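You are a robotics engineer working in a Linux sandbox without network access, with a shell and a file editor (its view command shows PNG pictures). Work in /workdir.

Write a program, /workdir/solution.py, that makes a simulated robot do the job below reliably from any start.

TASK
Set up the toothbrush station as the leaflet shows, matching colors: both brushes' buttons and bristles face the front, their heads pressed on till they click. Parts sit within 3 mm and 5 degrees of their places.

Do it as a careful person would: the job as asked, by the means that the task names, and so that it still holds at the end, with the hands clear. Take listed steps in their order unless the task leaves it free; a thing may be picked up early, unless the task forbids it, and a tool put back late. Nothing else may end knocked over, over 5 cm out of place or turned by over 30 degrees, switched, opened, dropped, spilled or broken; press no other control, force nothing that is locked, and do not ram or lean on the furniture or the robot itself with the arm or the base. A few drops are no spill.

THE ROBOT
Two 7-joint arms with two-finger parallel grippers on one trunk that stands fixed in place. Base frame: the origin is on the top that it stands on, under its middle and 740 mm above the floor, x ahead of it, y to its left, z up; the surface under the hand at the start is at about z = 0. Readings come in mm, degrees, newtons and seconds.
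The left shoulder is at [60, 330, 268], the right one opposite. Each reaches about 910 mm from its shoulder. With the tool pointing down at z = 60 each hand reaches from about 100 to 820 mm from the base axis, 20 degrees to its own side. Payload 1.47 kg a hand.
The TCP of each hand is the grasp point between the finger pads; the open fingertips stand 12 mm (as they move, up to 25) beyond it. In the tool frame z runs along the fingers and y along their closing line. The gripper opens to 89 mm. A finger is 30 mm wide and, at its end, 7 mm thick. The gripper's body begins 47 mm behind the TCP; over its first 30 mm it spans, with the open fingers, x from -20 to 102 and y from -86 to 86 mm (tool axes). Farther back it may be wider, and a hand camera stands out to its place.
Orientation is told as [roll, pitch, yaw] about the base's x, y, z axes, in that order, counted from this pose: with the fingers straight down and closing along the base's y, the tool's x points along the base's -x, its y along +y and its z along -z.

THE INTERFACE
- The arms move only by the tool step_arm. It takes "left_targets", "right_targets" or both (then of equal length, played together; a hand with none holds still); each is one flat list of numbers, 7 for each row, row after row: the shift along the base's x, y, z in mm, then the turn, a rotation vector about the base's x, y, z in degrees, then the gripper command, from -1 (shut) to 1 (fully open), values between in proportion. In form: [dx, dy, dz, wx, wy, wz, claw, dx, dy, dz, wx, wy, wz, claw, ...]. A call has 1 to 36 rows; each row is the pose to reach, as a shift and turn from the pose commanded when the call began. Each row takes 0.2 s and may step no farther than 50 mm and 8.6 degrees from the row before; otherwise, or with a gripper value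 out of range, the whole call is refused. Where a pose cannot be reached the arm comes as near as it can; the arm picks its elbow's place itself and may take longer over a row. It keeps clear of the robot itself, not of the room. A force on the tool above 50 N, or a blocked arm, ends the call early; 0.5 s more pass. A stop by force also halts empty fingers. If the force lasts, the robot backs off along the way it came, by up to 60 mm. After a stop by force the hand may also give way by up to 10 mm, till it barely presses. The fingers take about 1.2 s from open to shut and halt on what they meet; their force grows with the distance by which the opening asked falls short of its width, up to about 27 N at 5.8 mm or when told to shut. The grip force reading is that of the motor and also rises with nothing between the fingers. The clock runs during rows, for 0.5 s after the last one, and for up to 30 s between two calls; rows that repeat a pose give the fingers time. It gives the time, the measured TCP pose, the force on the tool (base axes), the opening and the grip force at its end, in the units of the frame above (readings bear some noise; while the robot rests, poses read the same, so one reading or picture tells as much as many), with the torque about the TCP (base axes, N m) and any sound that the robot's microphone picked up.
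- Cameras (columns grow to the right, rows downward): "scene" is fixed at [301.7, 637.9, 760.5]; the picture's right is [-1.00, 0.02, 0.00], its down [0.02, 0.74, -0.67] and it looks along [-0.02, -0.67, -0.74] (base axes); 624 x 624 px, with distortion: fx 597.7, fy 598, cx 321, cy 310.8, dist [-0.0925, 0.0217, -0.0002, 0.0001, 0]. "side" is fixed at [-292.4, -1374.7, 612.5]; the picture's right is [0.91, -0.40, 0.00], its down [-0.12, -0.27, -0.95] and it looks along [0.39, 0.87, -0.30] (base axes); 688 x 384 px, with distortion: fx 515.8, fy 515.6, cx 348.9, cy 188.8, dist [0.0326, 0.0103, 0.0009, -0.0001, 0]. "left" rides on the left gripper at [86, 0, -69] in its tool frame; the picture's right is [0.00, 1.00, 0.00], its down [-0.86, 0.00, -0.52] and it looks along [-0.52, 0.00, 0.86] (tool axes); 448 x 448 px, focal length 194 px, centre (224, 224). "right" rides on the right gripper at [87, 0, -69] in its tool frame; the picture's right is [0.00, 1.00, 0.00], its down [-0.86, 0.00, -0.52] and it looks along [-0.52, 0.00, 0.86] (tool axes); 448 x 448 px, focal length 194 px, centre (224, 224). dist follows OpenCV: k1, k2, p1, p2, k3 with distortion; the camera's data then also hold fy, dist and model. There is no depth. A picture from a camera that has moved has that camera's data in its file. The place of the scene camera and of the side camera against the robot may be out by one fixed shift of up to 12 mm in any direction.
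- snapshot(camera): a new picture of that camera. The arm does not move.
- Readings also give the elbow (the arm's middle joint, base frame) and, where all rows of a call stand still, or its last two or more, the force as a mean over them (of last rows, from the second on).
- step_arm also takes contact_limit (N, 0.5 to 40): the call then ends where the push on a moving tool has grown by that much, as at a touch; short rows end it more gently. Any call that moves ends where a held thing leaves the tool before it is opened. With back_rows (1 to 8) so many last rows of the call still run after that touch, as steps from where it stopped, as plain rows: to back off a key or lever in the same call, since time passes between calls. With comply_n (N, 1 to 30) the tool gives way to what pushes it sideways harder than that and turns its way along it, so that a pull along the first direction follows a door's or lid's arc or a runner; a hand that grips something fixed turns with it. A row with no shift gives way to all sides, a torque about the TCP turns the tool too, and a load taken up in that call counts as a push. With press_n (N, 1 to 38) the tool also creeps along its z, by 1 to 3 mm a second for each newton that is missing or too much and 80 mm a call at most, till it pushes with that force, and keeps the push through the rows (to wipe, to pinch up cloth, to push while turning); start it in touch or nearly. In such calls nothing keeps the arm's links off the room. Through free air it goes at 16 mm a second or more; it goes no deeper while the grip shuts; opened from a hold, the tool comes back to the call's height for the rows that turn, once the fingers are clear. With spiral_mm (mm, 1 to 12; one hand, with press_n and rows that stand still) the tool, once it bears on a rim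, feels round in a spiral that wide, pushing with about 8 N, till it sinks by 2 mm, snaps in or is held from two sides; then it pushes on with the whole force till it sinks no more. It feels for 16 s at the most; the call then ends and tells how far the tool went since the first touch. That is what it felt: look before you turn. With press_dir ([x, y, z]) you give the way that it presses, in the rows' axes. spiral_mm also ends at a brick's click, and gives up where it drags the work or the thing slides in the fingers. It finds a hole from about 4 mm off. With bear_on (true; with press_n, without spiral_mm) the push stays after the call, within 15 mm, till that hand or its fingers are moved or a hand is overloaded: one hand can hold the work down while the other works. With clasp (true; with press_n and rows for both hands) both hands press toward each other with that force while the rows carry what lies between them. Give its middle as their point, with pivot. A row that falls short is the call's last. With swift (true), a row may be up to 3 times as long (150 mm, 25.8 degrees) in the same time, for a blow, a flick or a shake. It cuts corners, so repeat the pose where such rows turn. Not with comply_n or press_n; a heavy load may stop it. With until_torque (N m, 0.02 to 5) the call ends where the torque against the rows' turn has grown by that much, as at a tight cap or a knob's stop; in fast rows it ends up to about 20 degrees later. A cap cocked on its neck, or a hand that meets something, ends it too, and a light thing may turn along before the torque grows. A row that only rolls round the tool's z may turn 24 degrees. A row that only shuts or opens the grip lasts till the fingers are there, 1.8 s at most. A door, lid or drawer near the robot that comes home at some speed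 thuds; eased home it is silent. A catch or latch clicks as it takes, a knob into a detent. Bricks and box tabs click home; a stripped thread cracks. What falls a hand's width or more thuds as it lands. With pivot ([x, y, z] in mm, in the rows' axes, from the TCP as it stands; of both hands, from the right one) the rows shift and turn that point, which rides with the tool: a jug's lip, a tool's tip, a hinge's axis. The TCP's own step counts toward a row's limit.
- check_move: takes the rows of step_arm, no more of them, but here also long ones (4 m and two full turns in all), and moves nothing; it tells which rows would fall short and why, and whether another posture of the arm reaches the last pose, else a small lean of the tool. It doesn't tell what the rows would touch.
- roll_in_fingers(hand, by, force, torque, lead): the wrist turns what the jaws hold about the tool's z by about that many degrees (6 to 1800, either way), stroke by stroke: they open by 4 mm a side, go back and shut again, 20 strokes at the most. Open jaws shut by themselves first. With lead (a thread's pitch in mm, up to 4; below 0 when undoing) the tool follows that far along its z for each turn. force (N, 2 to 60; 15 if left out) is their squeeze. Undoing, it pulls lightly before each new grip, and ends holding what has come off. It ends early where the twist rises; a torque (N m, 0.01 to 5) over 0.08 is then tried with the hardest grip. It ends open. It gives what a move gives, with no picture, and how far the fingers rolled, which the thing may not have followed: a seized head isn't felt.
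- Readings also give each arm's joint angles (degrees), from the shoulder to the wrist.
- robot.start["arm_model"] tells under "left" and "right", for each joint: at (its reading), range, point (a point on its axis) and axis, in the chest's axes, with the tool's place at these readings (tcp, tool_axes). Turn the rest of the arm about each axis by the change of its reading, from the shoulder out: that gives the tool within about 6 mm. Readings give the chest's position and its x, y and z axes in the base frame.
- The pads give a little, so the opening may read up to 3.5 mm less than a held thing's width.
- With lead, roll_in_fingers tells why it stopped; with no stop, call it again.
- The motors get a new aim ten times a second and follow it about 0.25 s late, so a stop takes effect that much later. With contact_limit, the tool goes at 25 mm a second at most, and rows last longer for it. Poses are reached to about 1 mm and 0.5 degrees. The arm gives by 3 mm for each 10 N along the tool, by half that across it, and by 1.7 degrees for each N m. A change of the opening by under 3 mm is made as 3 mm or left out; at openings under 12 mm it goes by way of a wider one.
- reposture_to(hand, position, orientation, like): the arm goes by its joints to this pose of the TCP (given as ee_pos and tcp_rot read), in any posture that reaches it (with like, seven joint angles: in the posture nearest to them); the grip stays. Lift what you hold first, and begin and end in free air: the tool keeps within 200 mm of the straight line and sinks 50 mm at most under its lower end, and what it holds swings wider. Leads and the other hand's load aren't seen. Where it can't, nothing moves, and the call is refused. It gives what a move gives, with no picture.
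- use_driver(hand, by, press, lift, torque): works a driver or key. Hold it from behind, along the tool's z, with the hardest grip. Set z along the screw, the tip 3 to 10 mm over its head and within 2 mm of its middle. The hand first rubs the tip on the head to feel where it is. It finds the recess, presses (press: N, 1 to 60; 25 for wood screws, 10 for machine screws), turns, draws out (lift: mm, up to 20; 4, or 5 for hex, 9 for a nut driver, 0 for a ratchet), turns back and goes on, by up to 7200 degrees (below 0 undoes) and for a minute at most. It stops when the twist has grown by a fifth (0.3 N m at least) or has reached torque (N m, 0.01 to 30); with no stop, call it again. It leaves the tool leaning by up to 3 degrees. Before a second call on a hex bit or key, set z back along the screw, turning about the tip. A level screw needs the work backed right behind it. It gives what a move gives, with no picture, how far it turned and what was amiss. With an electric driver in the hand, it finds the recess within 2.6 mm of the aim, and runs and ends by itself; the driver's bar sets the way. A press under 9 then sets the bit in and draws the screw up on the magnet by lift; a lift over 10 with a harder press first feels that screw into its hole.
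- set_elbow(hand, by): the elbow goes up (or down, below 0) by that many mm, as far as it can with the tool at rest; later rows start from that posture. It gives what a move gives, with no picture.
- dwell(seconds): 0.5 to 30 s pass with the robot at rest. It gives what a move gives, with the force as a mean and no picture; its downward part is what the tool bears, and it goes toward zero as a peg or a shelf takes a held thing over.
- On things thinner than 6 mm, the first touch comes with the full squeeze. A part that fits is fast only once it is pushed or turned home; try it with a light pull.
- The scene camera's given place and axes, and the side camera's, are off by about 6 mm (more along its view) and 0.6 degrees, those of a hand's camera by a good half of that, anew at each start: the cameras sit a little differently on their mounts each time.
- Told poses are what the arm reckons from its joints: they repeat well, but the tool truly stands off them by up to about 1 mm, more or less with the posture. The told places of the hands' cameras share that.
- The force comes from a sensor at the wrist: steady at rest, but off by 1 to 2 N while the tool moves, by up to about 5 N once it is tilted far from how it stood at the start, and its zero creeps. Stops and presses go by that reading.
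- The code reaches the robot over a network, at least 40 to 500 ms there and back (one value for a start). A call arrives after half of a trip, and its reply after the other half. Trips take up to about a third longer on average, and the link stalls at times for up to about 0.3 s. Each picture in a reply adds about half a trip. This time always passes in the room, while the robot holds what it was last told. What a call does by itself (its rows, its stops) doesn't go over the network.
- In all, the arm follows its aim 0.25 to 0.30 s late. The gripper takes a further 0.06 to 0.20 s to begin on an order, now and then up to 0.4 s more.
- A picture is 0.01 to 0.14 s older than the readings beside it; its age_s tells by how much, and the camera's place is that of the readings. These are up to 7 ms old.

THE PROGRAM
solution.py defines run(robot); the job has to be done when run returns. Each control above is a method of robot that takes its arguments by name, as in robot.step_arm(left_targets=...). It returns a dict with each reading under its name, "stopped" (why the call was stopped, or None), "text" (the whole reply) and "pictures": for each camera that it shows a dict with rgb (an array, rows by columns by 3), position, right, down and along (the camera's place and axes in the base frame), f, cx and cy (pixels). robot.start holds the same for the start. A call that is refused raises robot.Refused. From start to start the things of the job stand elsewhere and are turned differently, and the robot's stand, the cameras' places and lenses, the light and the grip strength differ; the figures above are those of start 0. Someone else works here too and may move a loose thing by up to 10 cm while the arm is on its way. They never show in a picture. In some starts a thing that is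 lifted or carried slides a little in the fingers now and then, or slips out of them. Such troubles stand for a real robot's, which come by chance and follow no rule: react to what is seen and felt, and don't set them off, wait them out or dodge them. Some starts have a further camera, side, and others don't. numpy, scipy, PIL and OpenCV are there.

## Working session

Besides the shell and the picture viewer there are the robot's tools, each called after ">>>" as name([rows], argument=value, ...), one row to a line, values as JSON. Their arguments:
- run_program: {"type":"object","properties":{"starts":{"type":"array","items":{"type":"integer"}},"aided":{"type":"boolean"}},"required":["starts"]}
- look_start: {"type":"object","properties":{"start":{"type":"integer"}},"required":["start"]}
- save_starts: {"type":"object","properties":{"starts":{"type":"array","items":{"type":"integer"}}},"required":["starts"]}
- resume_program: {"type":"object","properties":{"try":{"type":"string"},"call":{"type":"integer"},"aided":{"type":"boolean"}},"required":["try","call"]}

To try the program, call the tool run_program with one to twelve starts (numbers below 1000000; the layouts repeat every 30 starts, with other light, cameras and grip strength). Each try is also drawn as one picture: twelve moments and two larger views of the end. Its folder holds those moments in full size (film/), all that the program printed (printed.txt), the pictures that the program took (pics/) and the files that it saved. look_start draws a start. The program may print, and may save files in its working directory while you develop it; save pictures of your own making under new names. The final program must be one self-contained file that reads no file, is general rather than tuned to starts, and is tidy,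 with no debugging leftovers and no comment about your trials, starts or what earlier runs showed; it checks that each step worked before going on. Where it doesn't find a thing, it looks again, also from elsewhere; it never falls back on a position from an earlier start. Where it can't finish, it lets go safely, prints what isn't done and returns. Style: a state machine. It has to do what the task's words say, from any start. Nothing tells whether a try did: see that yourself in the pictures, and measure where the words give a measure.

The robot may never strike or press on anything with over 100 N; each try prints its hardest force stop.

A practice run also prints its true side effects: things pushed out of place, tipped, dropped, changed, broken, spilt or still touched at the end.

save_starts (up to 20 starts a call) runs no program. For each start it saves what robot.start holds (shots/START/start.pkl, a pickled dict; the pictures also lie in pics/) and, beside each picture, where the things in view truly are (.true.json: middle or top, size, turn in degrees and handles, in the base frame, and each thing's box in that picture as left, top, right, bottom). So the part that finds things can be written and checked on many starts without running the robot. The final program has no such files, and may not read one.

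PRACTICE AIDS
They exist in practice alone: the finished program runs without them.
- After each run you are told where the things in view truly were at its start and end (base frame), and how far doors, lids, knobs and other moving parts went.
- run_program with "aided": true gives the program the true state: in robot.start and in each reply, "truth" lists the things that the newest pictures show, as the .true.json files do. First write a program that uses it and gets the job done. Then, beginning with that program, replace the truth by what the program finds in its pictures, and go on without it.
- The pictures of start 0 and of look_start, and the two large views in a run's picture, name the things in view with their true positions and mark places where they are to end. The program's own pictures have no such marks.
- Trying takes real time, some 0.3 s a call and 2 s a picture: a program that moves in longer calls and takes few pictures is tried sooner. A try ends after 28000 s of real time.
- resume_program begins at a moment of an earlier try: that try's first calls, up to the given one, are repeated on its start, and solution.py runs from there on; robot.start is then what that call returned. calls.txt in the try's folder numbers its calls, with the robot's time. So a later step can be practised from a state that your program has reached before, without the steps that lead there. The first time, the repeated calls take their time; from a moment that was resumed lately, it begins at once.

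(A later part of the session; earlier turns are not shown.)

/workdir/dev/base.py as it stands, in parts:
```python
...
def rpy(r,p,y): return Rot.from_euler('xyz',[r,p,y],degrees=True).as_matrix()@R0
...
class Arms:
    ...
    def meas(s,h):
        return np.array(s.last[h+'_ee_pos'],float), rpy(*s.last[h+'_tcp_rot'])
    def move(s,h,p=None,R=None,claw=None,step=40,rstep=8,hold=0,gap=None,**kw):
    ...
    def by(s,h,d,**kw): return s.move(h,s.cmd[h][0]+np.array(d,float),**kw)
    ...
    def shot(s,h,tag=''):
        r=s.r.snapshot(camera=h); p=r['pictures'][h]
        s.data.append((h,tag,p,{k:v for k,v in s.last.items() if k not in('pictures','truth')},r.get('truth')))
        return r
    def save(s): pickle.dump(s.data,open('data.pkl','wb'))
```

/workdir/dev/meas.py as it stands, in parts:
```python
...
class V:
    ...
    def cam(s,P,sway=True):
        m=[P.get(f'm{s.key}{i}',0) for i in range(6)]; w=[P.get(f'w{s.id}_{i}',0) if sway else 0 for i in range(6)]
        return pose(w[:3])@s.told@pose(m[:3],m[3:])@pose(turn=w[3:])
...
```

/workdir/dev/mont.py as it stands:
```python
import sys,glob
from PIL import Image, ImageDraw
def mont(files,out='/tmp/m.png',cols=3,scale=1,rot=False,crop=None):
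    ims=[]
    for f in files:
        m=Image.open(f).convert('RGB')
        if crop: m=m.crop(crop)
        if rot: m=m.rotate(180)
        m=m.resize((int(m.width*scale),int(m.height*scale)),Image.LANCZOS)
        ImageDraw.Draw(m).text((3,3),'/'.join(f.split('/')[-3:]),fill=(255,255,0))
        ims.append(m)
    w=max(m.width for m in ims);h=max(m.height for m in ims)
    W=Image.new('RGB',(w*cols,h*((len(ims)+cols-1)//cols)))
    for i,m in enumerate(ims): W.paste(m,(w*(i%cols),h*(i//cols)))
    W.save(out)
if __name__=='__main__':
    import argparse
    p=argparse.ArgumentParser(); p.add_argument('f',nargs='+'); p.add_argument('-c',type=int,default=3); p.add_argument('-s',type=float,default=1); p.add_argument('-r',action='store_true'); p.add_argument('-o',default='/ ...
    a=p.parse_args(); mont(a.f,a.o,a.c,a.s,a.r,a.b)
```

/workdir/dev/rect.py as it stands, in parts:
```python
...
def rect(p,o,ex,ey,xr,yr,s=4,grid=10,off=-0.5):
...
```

View /tmp/m.png

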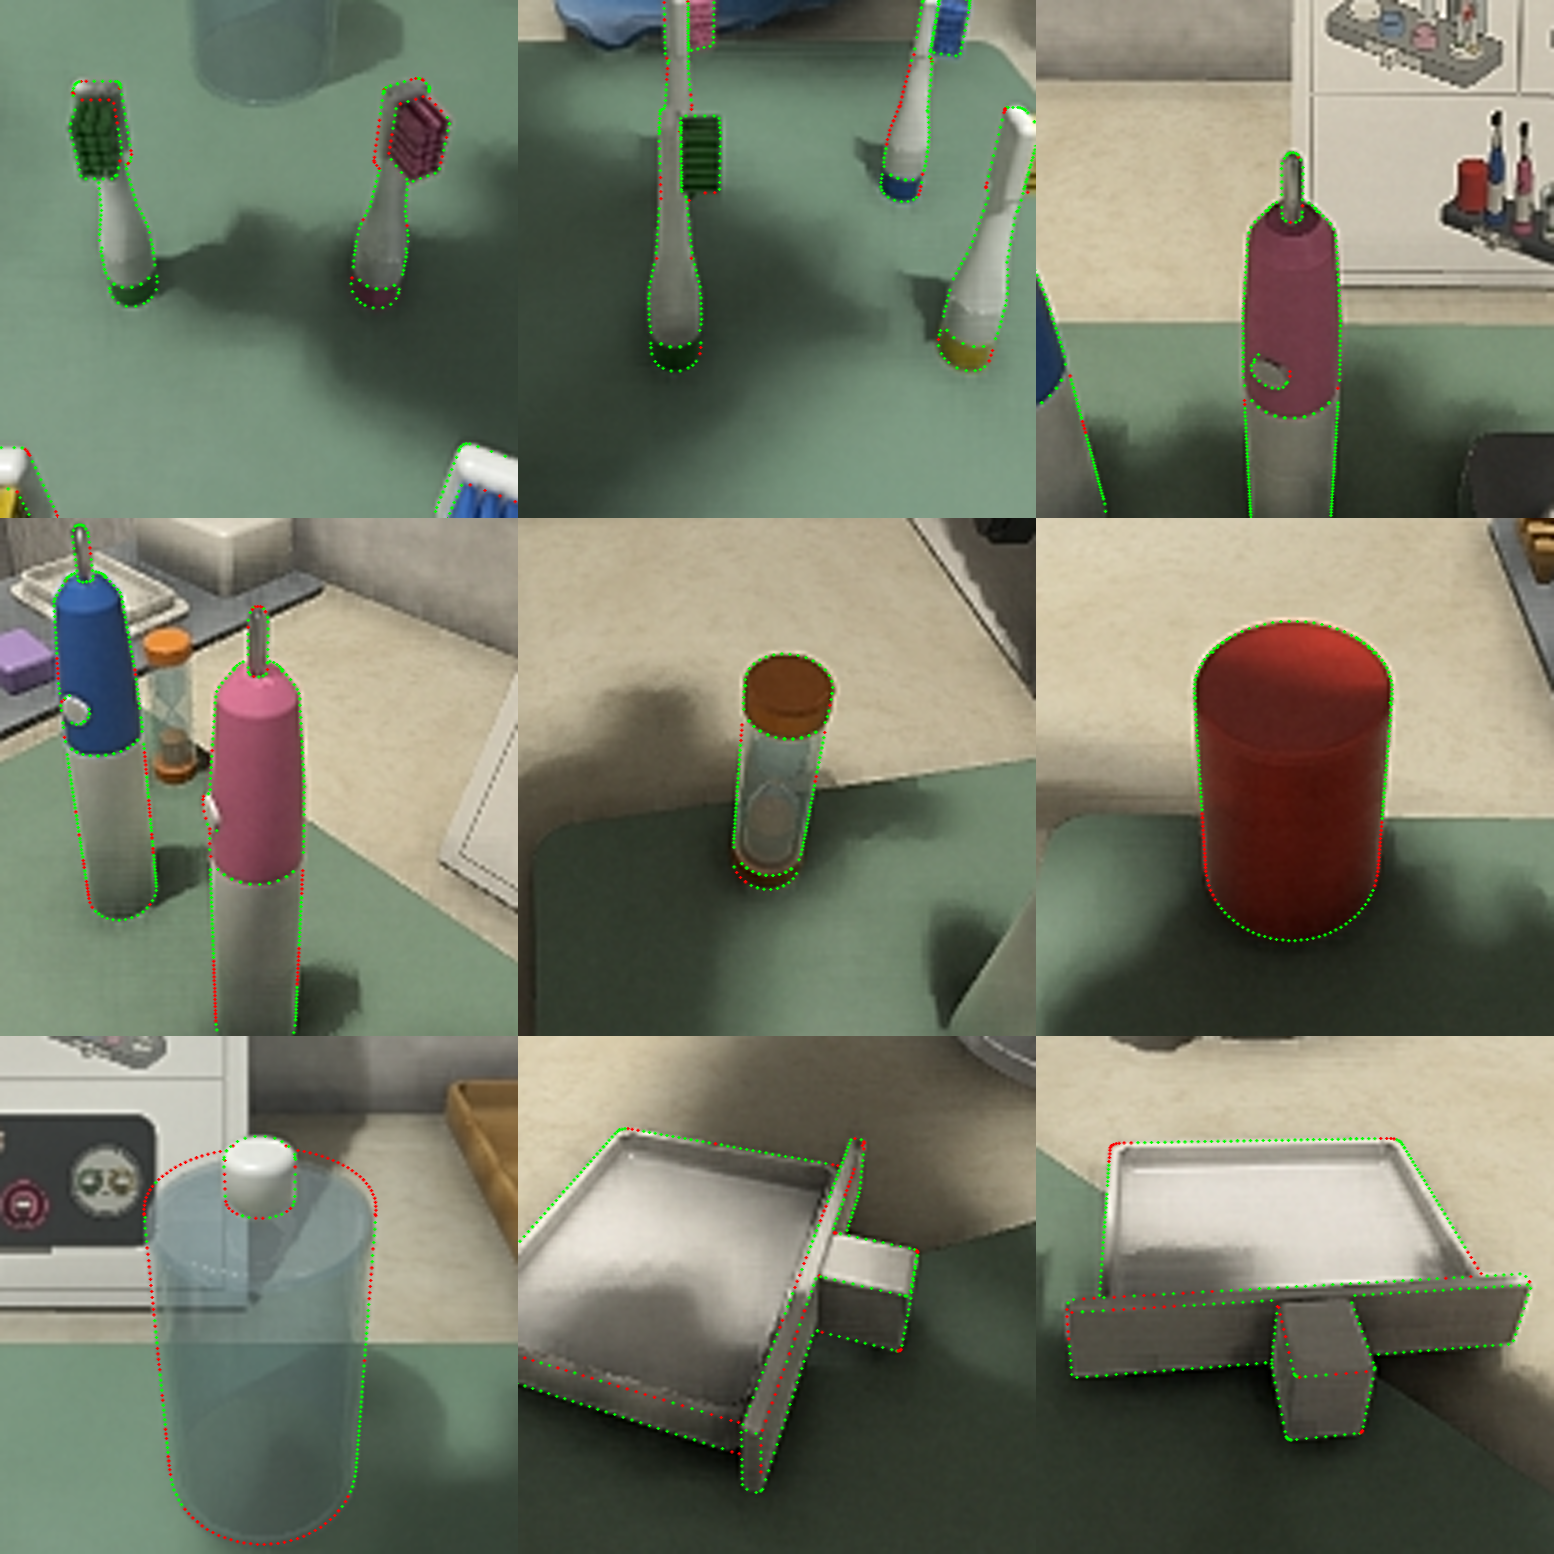

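```bash
cd /workdir
cat > dev/e5.py <<'E'
def run(robot):
    a=Arms(robot)
    def tr(h,*names):
        r=a.shot(h,names[0])
        for t in r.get('truth') or []:
            if any(n in t['name'] for n in names): print('   TRUE',t['name'],t['centre'],t['yaw'],t['tilt'],t['foot_top_z'])
    B=np.array([398,-30,8.6]); R=rpy(0,0,0)
    a.move('right',[330,-300,350])
    L='left'
    a.move(L,[206.5,135,120],R,gap=40); tr(L,'drawer')
    a.move(L,[206.5,135,36],step=20,contact_limit=5); a.move(L,claw=-1); tr(L,'drawer')
    a.by(L,[0,0,30]); tr(L,'drawer')
    a.move(L,[348-21.5-80,-30,66]); a.move(L,[348-21.5-80,-30,40]); tr(L,'drawer','base')
    a.move(L,[348-21.5-20,-30,40],contact_limit=4); tr(L,'drawer','base')
    a.move(L,[348-21.5+4,-30,38],contact_limit=4,step=3); tr(L,'drawer','base')
    a.move(L,gap=30); a.by(L,[-20,0,80]); tr(L,'drawer','base')
    a.move(L,[300,200,300]); a.move(L,[330,300,350])
    H='right'
    for name,x,y in(('green',358,-80),('yellow',278,-104)):
        a.move(H,[x,-230,200],R,gap=30); a.move(H,[x,-230,130]); tr(H,name)
        a.move(H,[x,-230,9+63+25],contact_limit=4); a.move(H,claw=-1); tr(H,name)
        a.by(H,[0,0,25],step=5); tr(H,name)
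        a.move(H,[x,-230,170]); a.move(H,[398,-30+y,170]); a.move(H,[398,-30+y,8.6+54+88]); tr(H,name)
        a.move(H,[398,-30+y,8.6+30+88],contact_limit=4,step=3); tr(H,name,'base')
        a.move(H,gap=15); a.by(H,[0,0,40]); tr(H,name,'green','base'); a.by(H,[0,0,40])
    a.save()
E
cat dev/base.py dev/e5.py > solution.py
```

```text
(no output)
```

>>> run_program(starts=[2], aided=true)

```text
start 2: the program ran to its end; ended at 78 s after 56 calls; force stops 0; side effects: none; picture: runs/007_start2/film.png
truly, at the start (base frame, mm): blue toothbrush handle middle [428.0, 240.0, 91.0], turned -70.0 degrees; pink toothbrush handle middle [428.0, 160.0, 91.0], turned -115.0 degrees; green brush head middle [356.0, -230.0, 48.0], turned -90.0 degrees; yellow brush head middle [276.0, -230.0, 48.0], turned -90.0 degrees; brush head cover middle [399.0, -256.0, 64.0], turned -80.0 degrees; upturned gargle cup middle [202.0, 256.0, 48.0], turned 160.0 degrees; sand timer middle [479.0, 208.0, 48.0], turned 91.0 degrees; drip drawer middle [252.0, 135.0, 18.0], turned -90.0 degrees; blue brush head middle [276.0, -299.0, 48.0], turned -110.0 degrees; pink brush head middle [356.0, -301.0, 48.0], turned -65.0 degrees; toothbrush station base middle [398.0, -30.0, 34.0], turned -90.0 degrees; toothbrush board middle [358.0, -30.0, 11.0], turned -90.0 degrees; toothbrush station leaflet middle [640.0, -68.0, 133.0], turned -88.0 degrees; blue guest towel middle [349.0, -552.0, 22.0], its own corners [[425.0, -649.0, 3.0], [329.0, -586.0, 3.0], [217.0, -589.0, 34.0], [402.0, -405.0, 13.0]], 30% lying open
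truly, at the end (base frame, mm): blue toothbrush handle middle [428.0, 240.0, 91.0], turned -70.0 degrees; pink toothbrush handle middle [428.0, 160.0, 91.0], turned -115.0 degrees; green brush head middle [356.0, -230.0, 49.0], turned -90.0 degrees; yellow brush head middle [396.0, -134.0, 82.0], turned -90.0 degrees; brush head cover middle [399.0, -256.0, 65.0], turned -83.0 degrees; upturned gargle cup middle [202.0, 256.0, 48.0], turned 160.0 degrees; sand timer middle [479.0, 208.0, 48.0], turned 91.0 degrees; drip drawer middle [300.0, -29.0, 19.0], turned -90.0 degrees; blue brush head middle [276.0, -299.0, 49.0], turned -110.0 degrees; pink brush head middle [356.0, -301.0, 49.0], turned -65.0 degrees; toothbrush station base middle [398.0, -30.0, 34.0], turned -90.0 degrees; toothbrush board middle [358.0, -30.0, 12.0], turned -90.0 degrees; toothbrush station leaflet middle [640.0, -68.0, 133.0], turned -88.0 degrees; lavender guest soap middle [417.0, 430.0, 19.0], turned -86.0 degrees; bamboo drain grid middle [450.0, 528.0, 19.0], turned -2.0 degrees
 -0.2, -0.1] T [0.03, 0.0, 0.0] gap 30.0 0.0 t 56.0 
r want [ 278. -230.  130.] got [277.5, -229.5, 129.8] [0.0, 0.1, 0.2] F [0.2, -0.1, -0.1] T [0.01, 0.04, 0.0] gap 30.0 0.1 t 57.4 
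   TRUE yellow brush head [276.0, -230.0, 48.0] -90.0 0 [9.0, 87.0]
r want [ 278. -230.   97.] got [277.9, -229.7, 96.7] [0.0, 0.0, 0.2] F [0.2, 0.1, 0.2] T [-0.02, 0.02, 0.0] gap 30.0 0.1 t 60.3 
r want [ 278. -230.   97.] got [277.9, -229.8, 96.6] [0.0, -0.1, 0.2] F [0.1, 0.0, 0.0] T [-0.02, 0.0, 0.0] gap 10.8 25.5 t 62.0 
   TRUE yellow brush head [276.0, -230.0, 48.0] -90.0 0 [9.0, 87.0]
r want [ 278. -230.  122.] got [277.7, -229.7, 122.0] [0.0, -0.1, 0.2] F [0.2, -0.3, -0.3] T [0.03, 0.02, -0.01] gap 10.8 25.9 t 64.7 
   TRUE yellow brush head [276.0, -230.0, 74.0] -90.0 0 [35.0, 113.0]
r want [ 278. -230.  170.] got [278.1, -229.6, 169.7] [0.1, 0.0, 0.2] F [0.2, -0.2, -0.3] T [0.03, 0.03, -0.01] gap 10.8 26.0 t 66.6 
r want [ 398. -134.  170.] got [398.6, -133.7, 169.7] [0.1, 0.1, 0.1] F [0.3, -0.1, -0.1] T [0.02, 0.04, -0.01] gap 10.8 26.1 t 68.4 
r want [ 398.  -134.   150.6] got [398.2, -133.4, 150.2] [0.2, 0.1, 0.1] F [0.3, 0.1, 0.1] T [-0.02, 0.05, -0.01] gap 10.8 25.5 t 69.5 
   TRUE yellow brush head [396.0, -134.0, 102.0] -90.0 0 [63.0, 141.0]
STOP/SHORT stopped in row 8 (right hand): the force on the tool changed by as much as was asked; the commanded pose now lies on the row's line, as far along as the tool got
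r want [ 398.  -134.   126.6] got [398.6, -133.8, 130.6] [0.1, 0.1, 0.1] F [-0.1, -0.2, 0.6] T [-0.04, 0.01, -0.01] gap 10.8 25.6 t 72.7 {'stopped in row 8 (right hand)': "the force on the tool changed by as much as was asked; the commanded pose now lies on the row's line, as far along as the tool got"}
   TRUE yellow brush head [396.0, -134.0, 82.0] -90.0 1 [43.0, 121.0]
   TRUE toothbrush station base [398.0, -30.0, 34.0] -90.0 0 [9.0, 59.0]
r want [ 398.6 -133.8  130.6] got [398.7, -133.7, 130.6] [0.2, 0.1, 0.1] F [0.2, 0.1, -0.3] T [-0.02, 0.03, -0.01] gap 14.9 0.0 t 74.7 
r want [ 398.6 -133.8  170.6] got [397.8, -133.9, 170.0] [0.3, -0.1, 0.2] F [0.4, 0.0, -0.1] T [-0.01, 0.05, -0.01] gap 14.9 0.1 t 75.8 
   TRUE green brush head [356.0, -230.0, 49.0] -90.0 0 [10.0, 88.0]
   TRUE yellow brush head [396.0, -134.0, 82.0] -90.0 0 [43.0, 121.0]
   TRUE toothbrush station base [398.0, -30.0, 34.0] -90.0 0 [9.0, 59.0]
r want [ 398.6 -133.8  210.6] got [399.0, -134.2, 210.1] [0.3, -0.1, 0.1] F [0.9, -0.3, 0.1] T [0.04, 0.11, -0.01] gap 14.9 0.0 t 77.5
```

```bash
cd /workdir; head -52 runs/007_start2/printed.txt | cut -c1-210; F=($(ls runs/007_start2/pics/*.png | grep -v 000_)); echo ${#F[@]}; python3 dev/mont.py -r -c 4 -s 1.8 -b 104 110 344 350 ${F[@]:1:16}
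```

```text
r want [ 330. -300.  350.] got [330.1, -301.1, 350.1] [0.1, -0.3, 0.0] F [0.1, 0.0, 0.0] T [-0.01, 0.03, 0.0] gap 88.8 0.0 t 1.5 
l want [206.5 135.  120. ] got [206.5, 135.0, 119.7] [-0.1, -0.1, 0.1] F [0.0, -0.2, -0.2] T [0.05, -0.01, -0.01] gap 40.3 0.1 t 3.9 
   TRUE drip drawer [252.0, 135.0, 18.0] -90.0 0 [8.0, 27.0]
l want [206.5 135.   36. ] got [206.2, 135.2, 36.0] [-0.1, 0.0, 0.1] F [-0.1, 0.4, -0.1] T [-0.05, 0.0, -0.01] gap 40.3 0.0 t 8.8 
l want [206.5 135.   36. ] got [205.9, 135.3, 35.8] [-0.1, 0.0, 0.1] F [0.0, 0.0, 0.2] T [-0.02, -0.01, -0.02] gap 16.1 25.8 t 10.5 
   TRUE drip drawer [252.0, 135.0, 18.0] -90.0 0 [8.0, 27.0]
l want [206.5 135.   66. ] got [206.0, 135.1, 66.2] [-0.1, 0.1, 0.1] F [-0.1, 0.1, -0.3] T [0.0, 0.0, -0.02] gap 16.1 25.6 t 12.4 
   TRUE drip drawer [252.0, 135.0, 48.0] -90.0 0 [39.0, 58.0]
l want [246.5 -30.   66. ] got [245.9, -30.6, 65.6] [0.0, 0.1, 0.1] F [0.0, -0.1, -0.3] T [0.0, 0.02, -0.02] gap 16.1 25.8 t 15.1 
l want [246.5 -30.   40. ] got [246.5, -30.6, 40.2] [-0.1, 0.1, 0.1] F [-0.2, 0.2, -0.2] T [-0.02, -0.01, -0.01] gap 16.1 26.6 t 16.2 
   TRUE drip drawer [292.0, -30.0, 22.0] -90.0 0 [12.0, 32.0]
   TRUE toothbrush station base [398.0, -30.0, 34.0] -90.0 0 [8.0, 59.0]
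STOP/SHORT stopped in row 1 (left hand): the force on the tool changed by as much as was asked; the commanded pose now lies on the row's line, as far along as the tool got
l want [306.5 -30.   40. ] got [253.9, -29.3, 39.5] [-0.1, 0.1, 0.0] F [-0.4, 0.0, -0.7] T [0.02, -0.03, 0.0] gap 16.1 25.6 t 18.4 {'stopped in row 1 (left hand)': "the force on the tool changed by as much as w
   TRUE drip drawer [300.0, -29.0, 22.0] -90.0 0 [13.0, 32.0]
   TRUE toothbrush station base [398.0, -30.0, 34.0] -90.0 0 [9.0, 59.0]
STOP/SHORT stopped in row 2 (left hand): the force on the tool changed by as much as was asked; the commanded pose now lies on the row's line, as far along as the tool got
l want [330.5 -30.   38. ] got [253.9, -29.3, 39.8] [-0.1, 0.1, 0.0] F [-0.3, -0.1, -0.1] T [0.0, 0.04, -0.03] gap 16.1 25.9 t 20.5 {'stopped in row 2 (left hand)': "the force on the tool changed by as much as 
   TRUE drip drawer [300.0, -29.0, 22.0] -90.0 0 [12.0, 32.0]
   TRUE toothbrush station base [398.0, -30.0, 34.0] -90.0 0 [9.0, 59.0]
l want [253.9 -29.3  39.8] got [253.8, -29.3, 39.7] [-0.1, 0.1, 0.0] F [0.1, 0.0, 0.1] T [0.01, 0.01, 0.0] gap 30.0 0.0 t 23.0 
l want [233.9 -29.3 119.8] got [233.2, -29.9, 119.8] [-0.2, 0.0, 0.0] F [0.1, 0.1, -0.1] T [0.01, 0.01, -0.01] gap 30.0 0.0 t 24.6 
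   TRUE drip drawer [300.0, -29.0, 18.0] -90.0 0 [9.0, 28.0]
   TRUE toothbrush station base [398.0, -30.0, 34.0] -90.0 0 [9.0, 59.0]
l want [300. 200. 300.] got [299.4, 200.3, 299.6] [-0.4, 0.1, 0.0] F [0.0, 0.5, -0.1] T [-0.03, -0.01, 0.0] gap 30.0 0.1 t 27.9 
l want [330. 300. 350.] got [330.3, 299.8, 350.1] [-0.2, 0.0, 0.0] F [-0.1, -0.2, -0.2] T [0.03, -0.02, 0.0] gap 30.0 0.0 t 29.6 
r want [ 358. -230.  200.] got [357.6, -230.8, 200.1] [0.0, 0.3, -0.1] F [0.0, -0.3, 0.0] T [0.04, -0.01, 0.0] gap 30.0 0.1 t 31.5 
r want [ 358. -230.  130.] got [357.4, -230.7, 129.7] [0.0, 0.1, -0.1] F [0.0, 0.4, 0.0] T [-0.08, -0.01, 0.0] gap 30.0 0.1 t 33.0 
   TRUE green brush head [356.0, -230.0, 48.0] -90.0 0 [9.0, 87.0]
STOP/SHORT stopped in row 1 (right hand): the force on the tool changed by as much as was asked; the commanded pose now lies on the row's line, as far along as the tool got
r want [ 358. -230.   97.] got [357.9, -230.7, 127.8] [-0.2, -0.1, -0.2] F [-1.0, -0.6, 1.7] T [-0.02, -0.03, -0.02] gap 30.0 1.0 t 35.1 {'stopped in row 1 (right hand)': "the force on the tool changed by as mu
r want [ 357.9 -230.7  127.8] got [358.5, -230.4, 129.3] [-0.1, -0.2, -0.2] F [-1.1, -0.6, 3.7] T [-0.01, -0.03, -0.01] gap 0.0 20.5 t 36.9 
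   TRUE green brush head [356.0, -230.0, 48.0] -90.0 0 [9.0, 87.0]
r want [ 357.9 -230.7  152.8] got [357.9, -230.4, 152.7] [-0.1, -0.1, -0.2] F [0.3, -0.2, 0.0] T [0.02, 0.05, -0.01] gap 0.0 20.0 t 39.7 
   TRUE green brush head [356.0, -230.0, 48.0] -90.0 0 [9.0, 87.0]
r want [ 358. -230.  170.] got [357.8, -230.4, 169.8] [-0.1, -0.1, -0.2] F [0.1, 0.0, 0.3] T [-0.01, 0.01, -0.01] gap 0.0 20.2 t 41.5 
r want [ 398. -110.  170.] got [398.6, -110.9, 169.6] [-0.1, -0.1, -0.2] F [0.3, -0.1, 0.0] T [0.01, 0.05, -0.01] gap 0.0 19.2 t 44.0 
r want [ 398.  -110.   150.6] got [397.9, -109.5, 150.5] [-0.1, -0.1, -0.2] F [0.1, -0.2, 0.2] T [0.02, 0.02, 0.0] gap 0.0 19.8 t 45.9 
   TRUE green brush head [356.0, -230.0, 48.0] -90.0 0 [9.0, 87.0]
r want [ 398.  -110.   126.6] got [398.2, -109.8, 125.6] [-0.1, 0.0, -0.2] F [0.1, -0.1, 0.3] T [0.01, 0.01, 0.01] gap 0.0 19.8 t 49.1 
   TRUE green brush head [356.0, -230.0, 48.0] -90.0 0 [9.0, 87.0]
   TRUE toothbrush station base [398.0, -30.0, 34.0] -90.0 0 [9.0, 59.0]
r want [ 398.  -110.   126.6] got [398.2, -109.7, 125.8] [-0.1, -0.1, -0.2] F [0.1, -0.1, 0.1] T [0.01, 0.01, 0.0] gap 14.9 0.1 t 51.2 
r want [ 398.  -110.   166.6] got [398.1, -109.7, 166.3] [0.0, -0.2, -0.2] F [0.1, -0.1, 0.1] T [0.01, 0.0, 0.0] gap 14.9 0.0 t 52.4 
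   TRUE green brush head [356.0, -230.0, 48.0] -90.0 0 [9.0, 87.0]
   TRUE toothbrush station base [398.0, -30.0, 34.0] -90.0 0 [9.0, 59.0]
r want [ 398.  -110.   206.6] got [398.4, -109.3, 206.7] [0.0, -0.2, -0.1] F [0.5, -0.1, 0.2] T [0.02, 0.06, 0.0] gap 14.9 0.0 t 54.1 
r want [ 278. -230.  200.] got [277.6, -229.4, 198.9] [0.2, -0.3, 0.1] F [-0.1, -0.2, -0.1] T [0.03, 0.0, 0.0] gap 30.0 0.0 t 56.0 
r want [ 278. -230.  130.] got [277.5, -229.5, 129.8] [0.0, 0.1, 0.2] F [0.2, -0.1, -0.1] T [0.01, 0.04, 0.0] gap 30.0 0.1 t 57.4 
   TRUE yellow brush head [276.0, -230.0, 48.0] -90.0 0 [9.0, 87.0]
r want [ 278. -230.   97.] got [277.9, -229.7, 96.7] [0.0, 0.0, 0.2] F [0.2, 0.1, 0.2] T [-0.02, 0.02, 0.0] gap 30.0 0.1 t 60.3 
r want [ 278. -230.   97.] got [277.9, -229.8, 96.6] [0.0, -0.1, 0.2] F [0.1, 0.0, 0.0] T [-0.02, 0.0, 0.0] gap 10.8 25.5 t 62.0 
19
```

View /tmp/m.png

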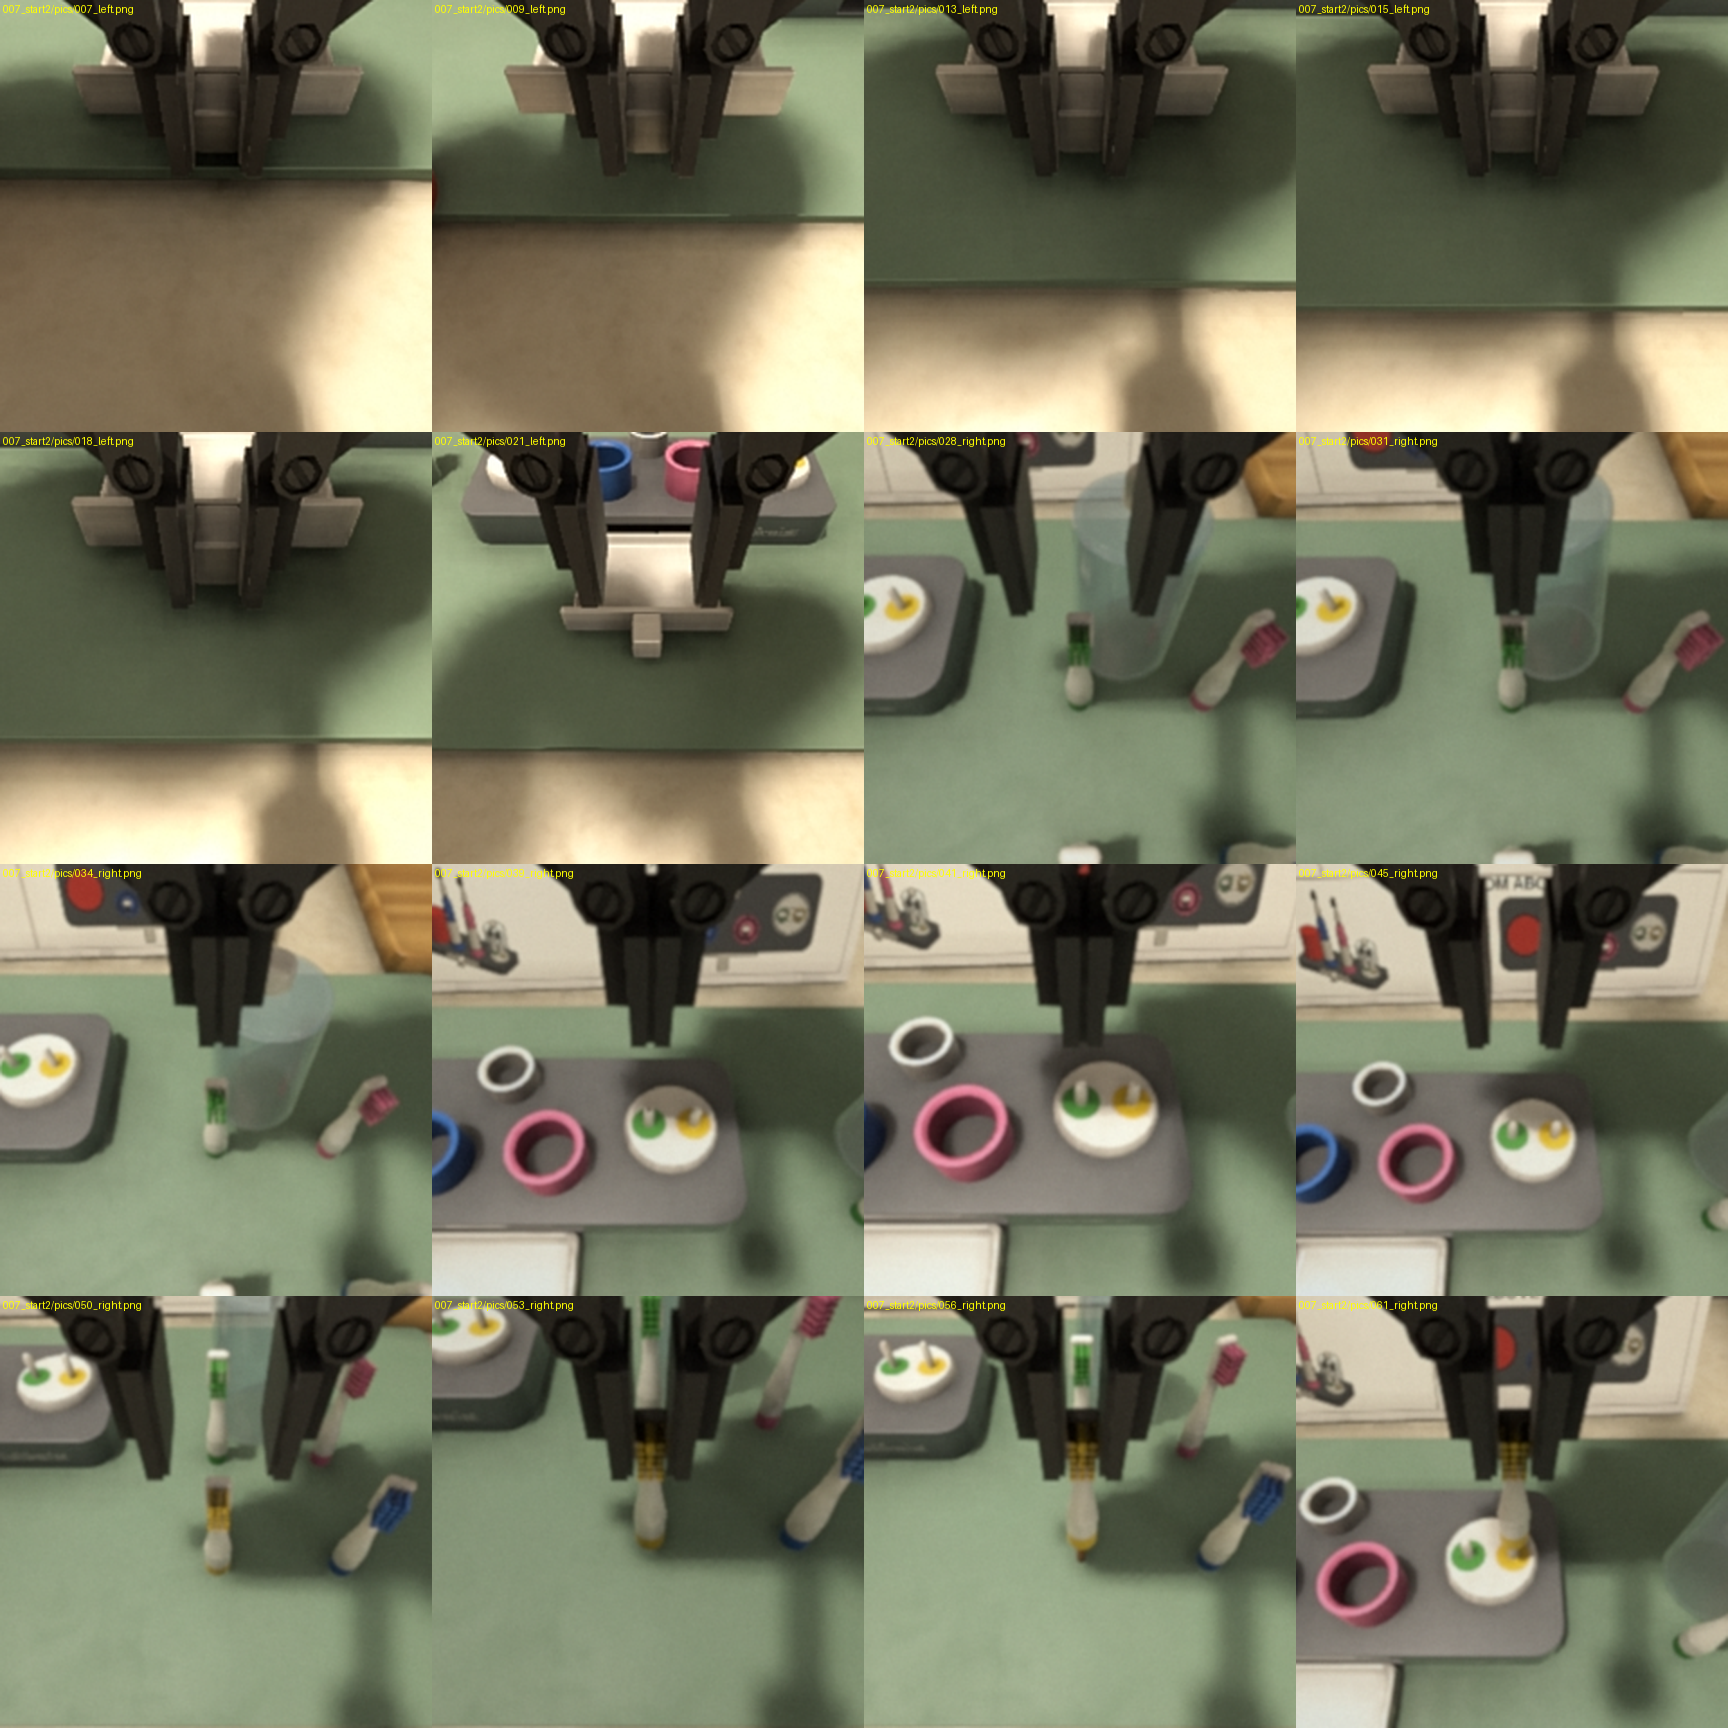

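```bash
cd /workdir; python3 - <<'E'
exec(open('/workdir/dev/meas.py').read())
sys.path.insert(0,'dev'); from rect import rect
d=pickle.load(open('runs/006_start0/data.pkl','rb')); P=pickle.load(open('dev/P0.pkl','rb'))
ims=[]
for i in (11,12,3):
    v=V(d[i],'0'); v.id=i; C=v.cam(P)
    p=dict(d[i][2],position=C[:3,3],right=C[:3,0],down=C[:3,1],along=C[:3,2]); p['rgb']=(255*(p['rgb']/255.)**.5).astype(np.uint8)
    ims.append(rect(p,[298.3,-30,8.6],[0,-1,0],[0,0,1],(-60,60),(-6,28),s=12,grid=5))
cv2.imwrite('/tmp/m.png',np.vstack(ims))
E
```

```text
(no output)
```

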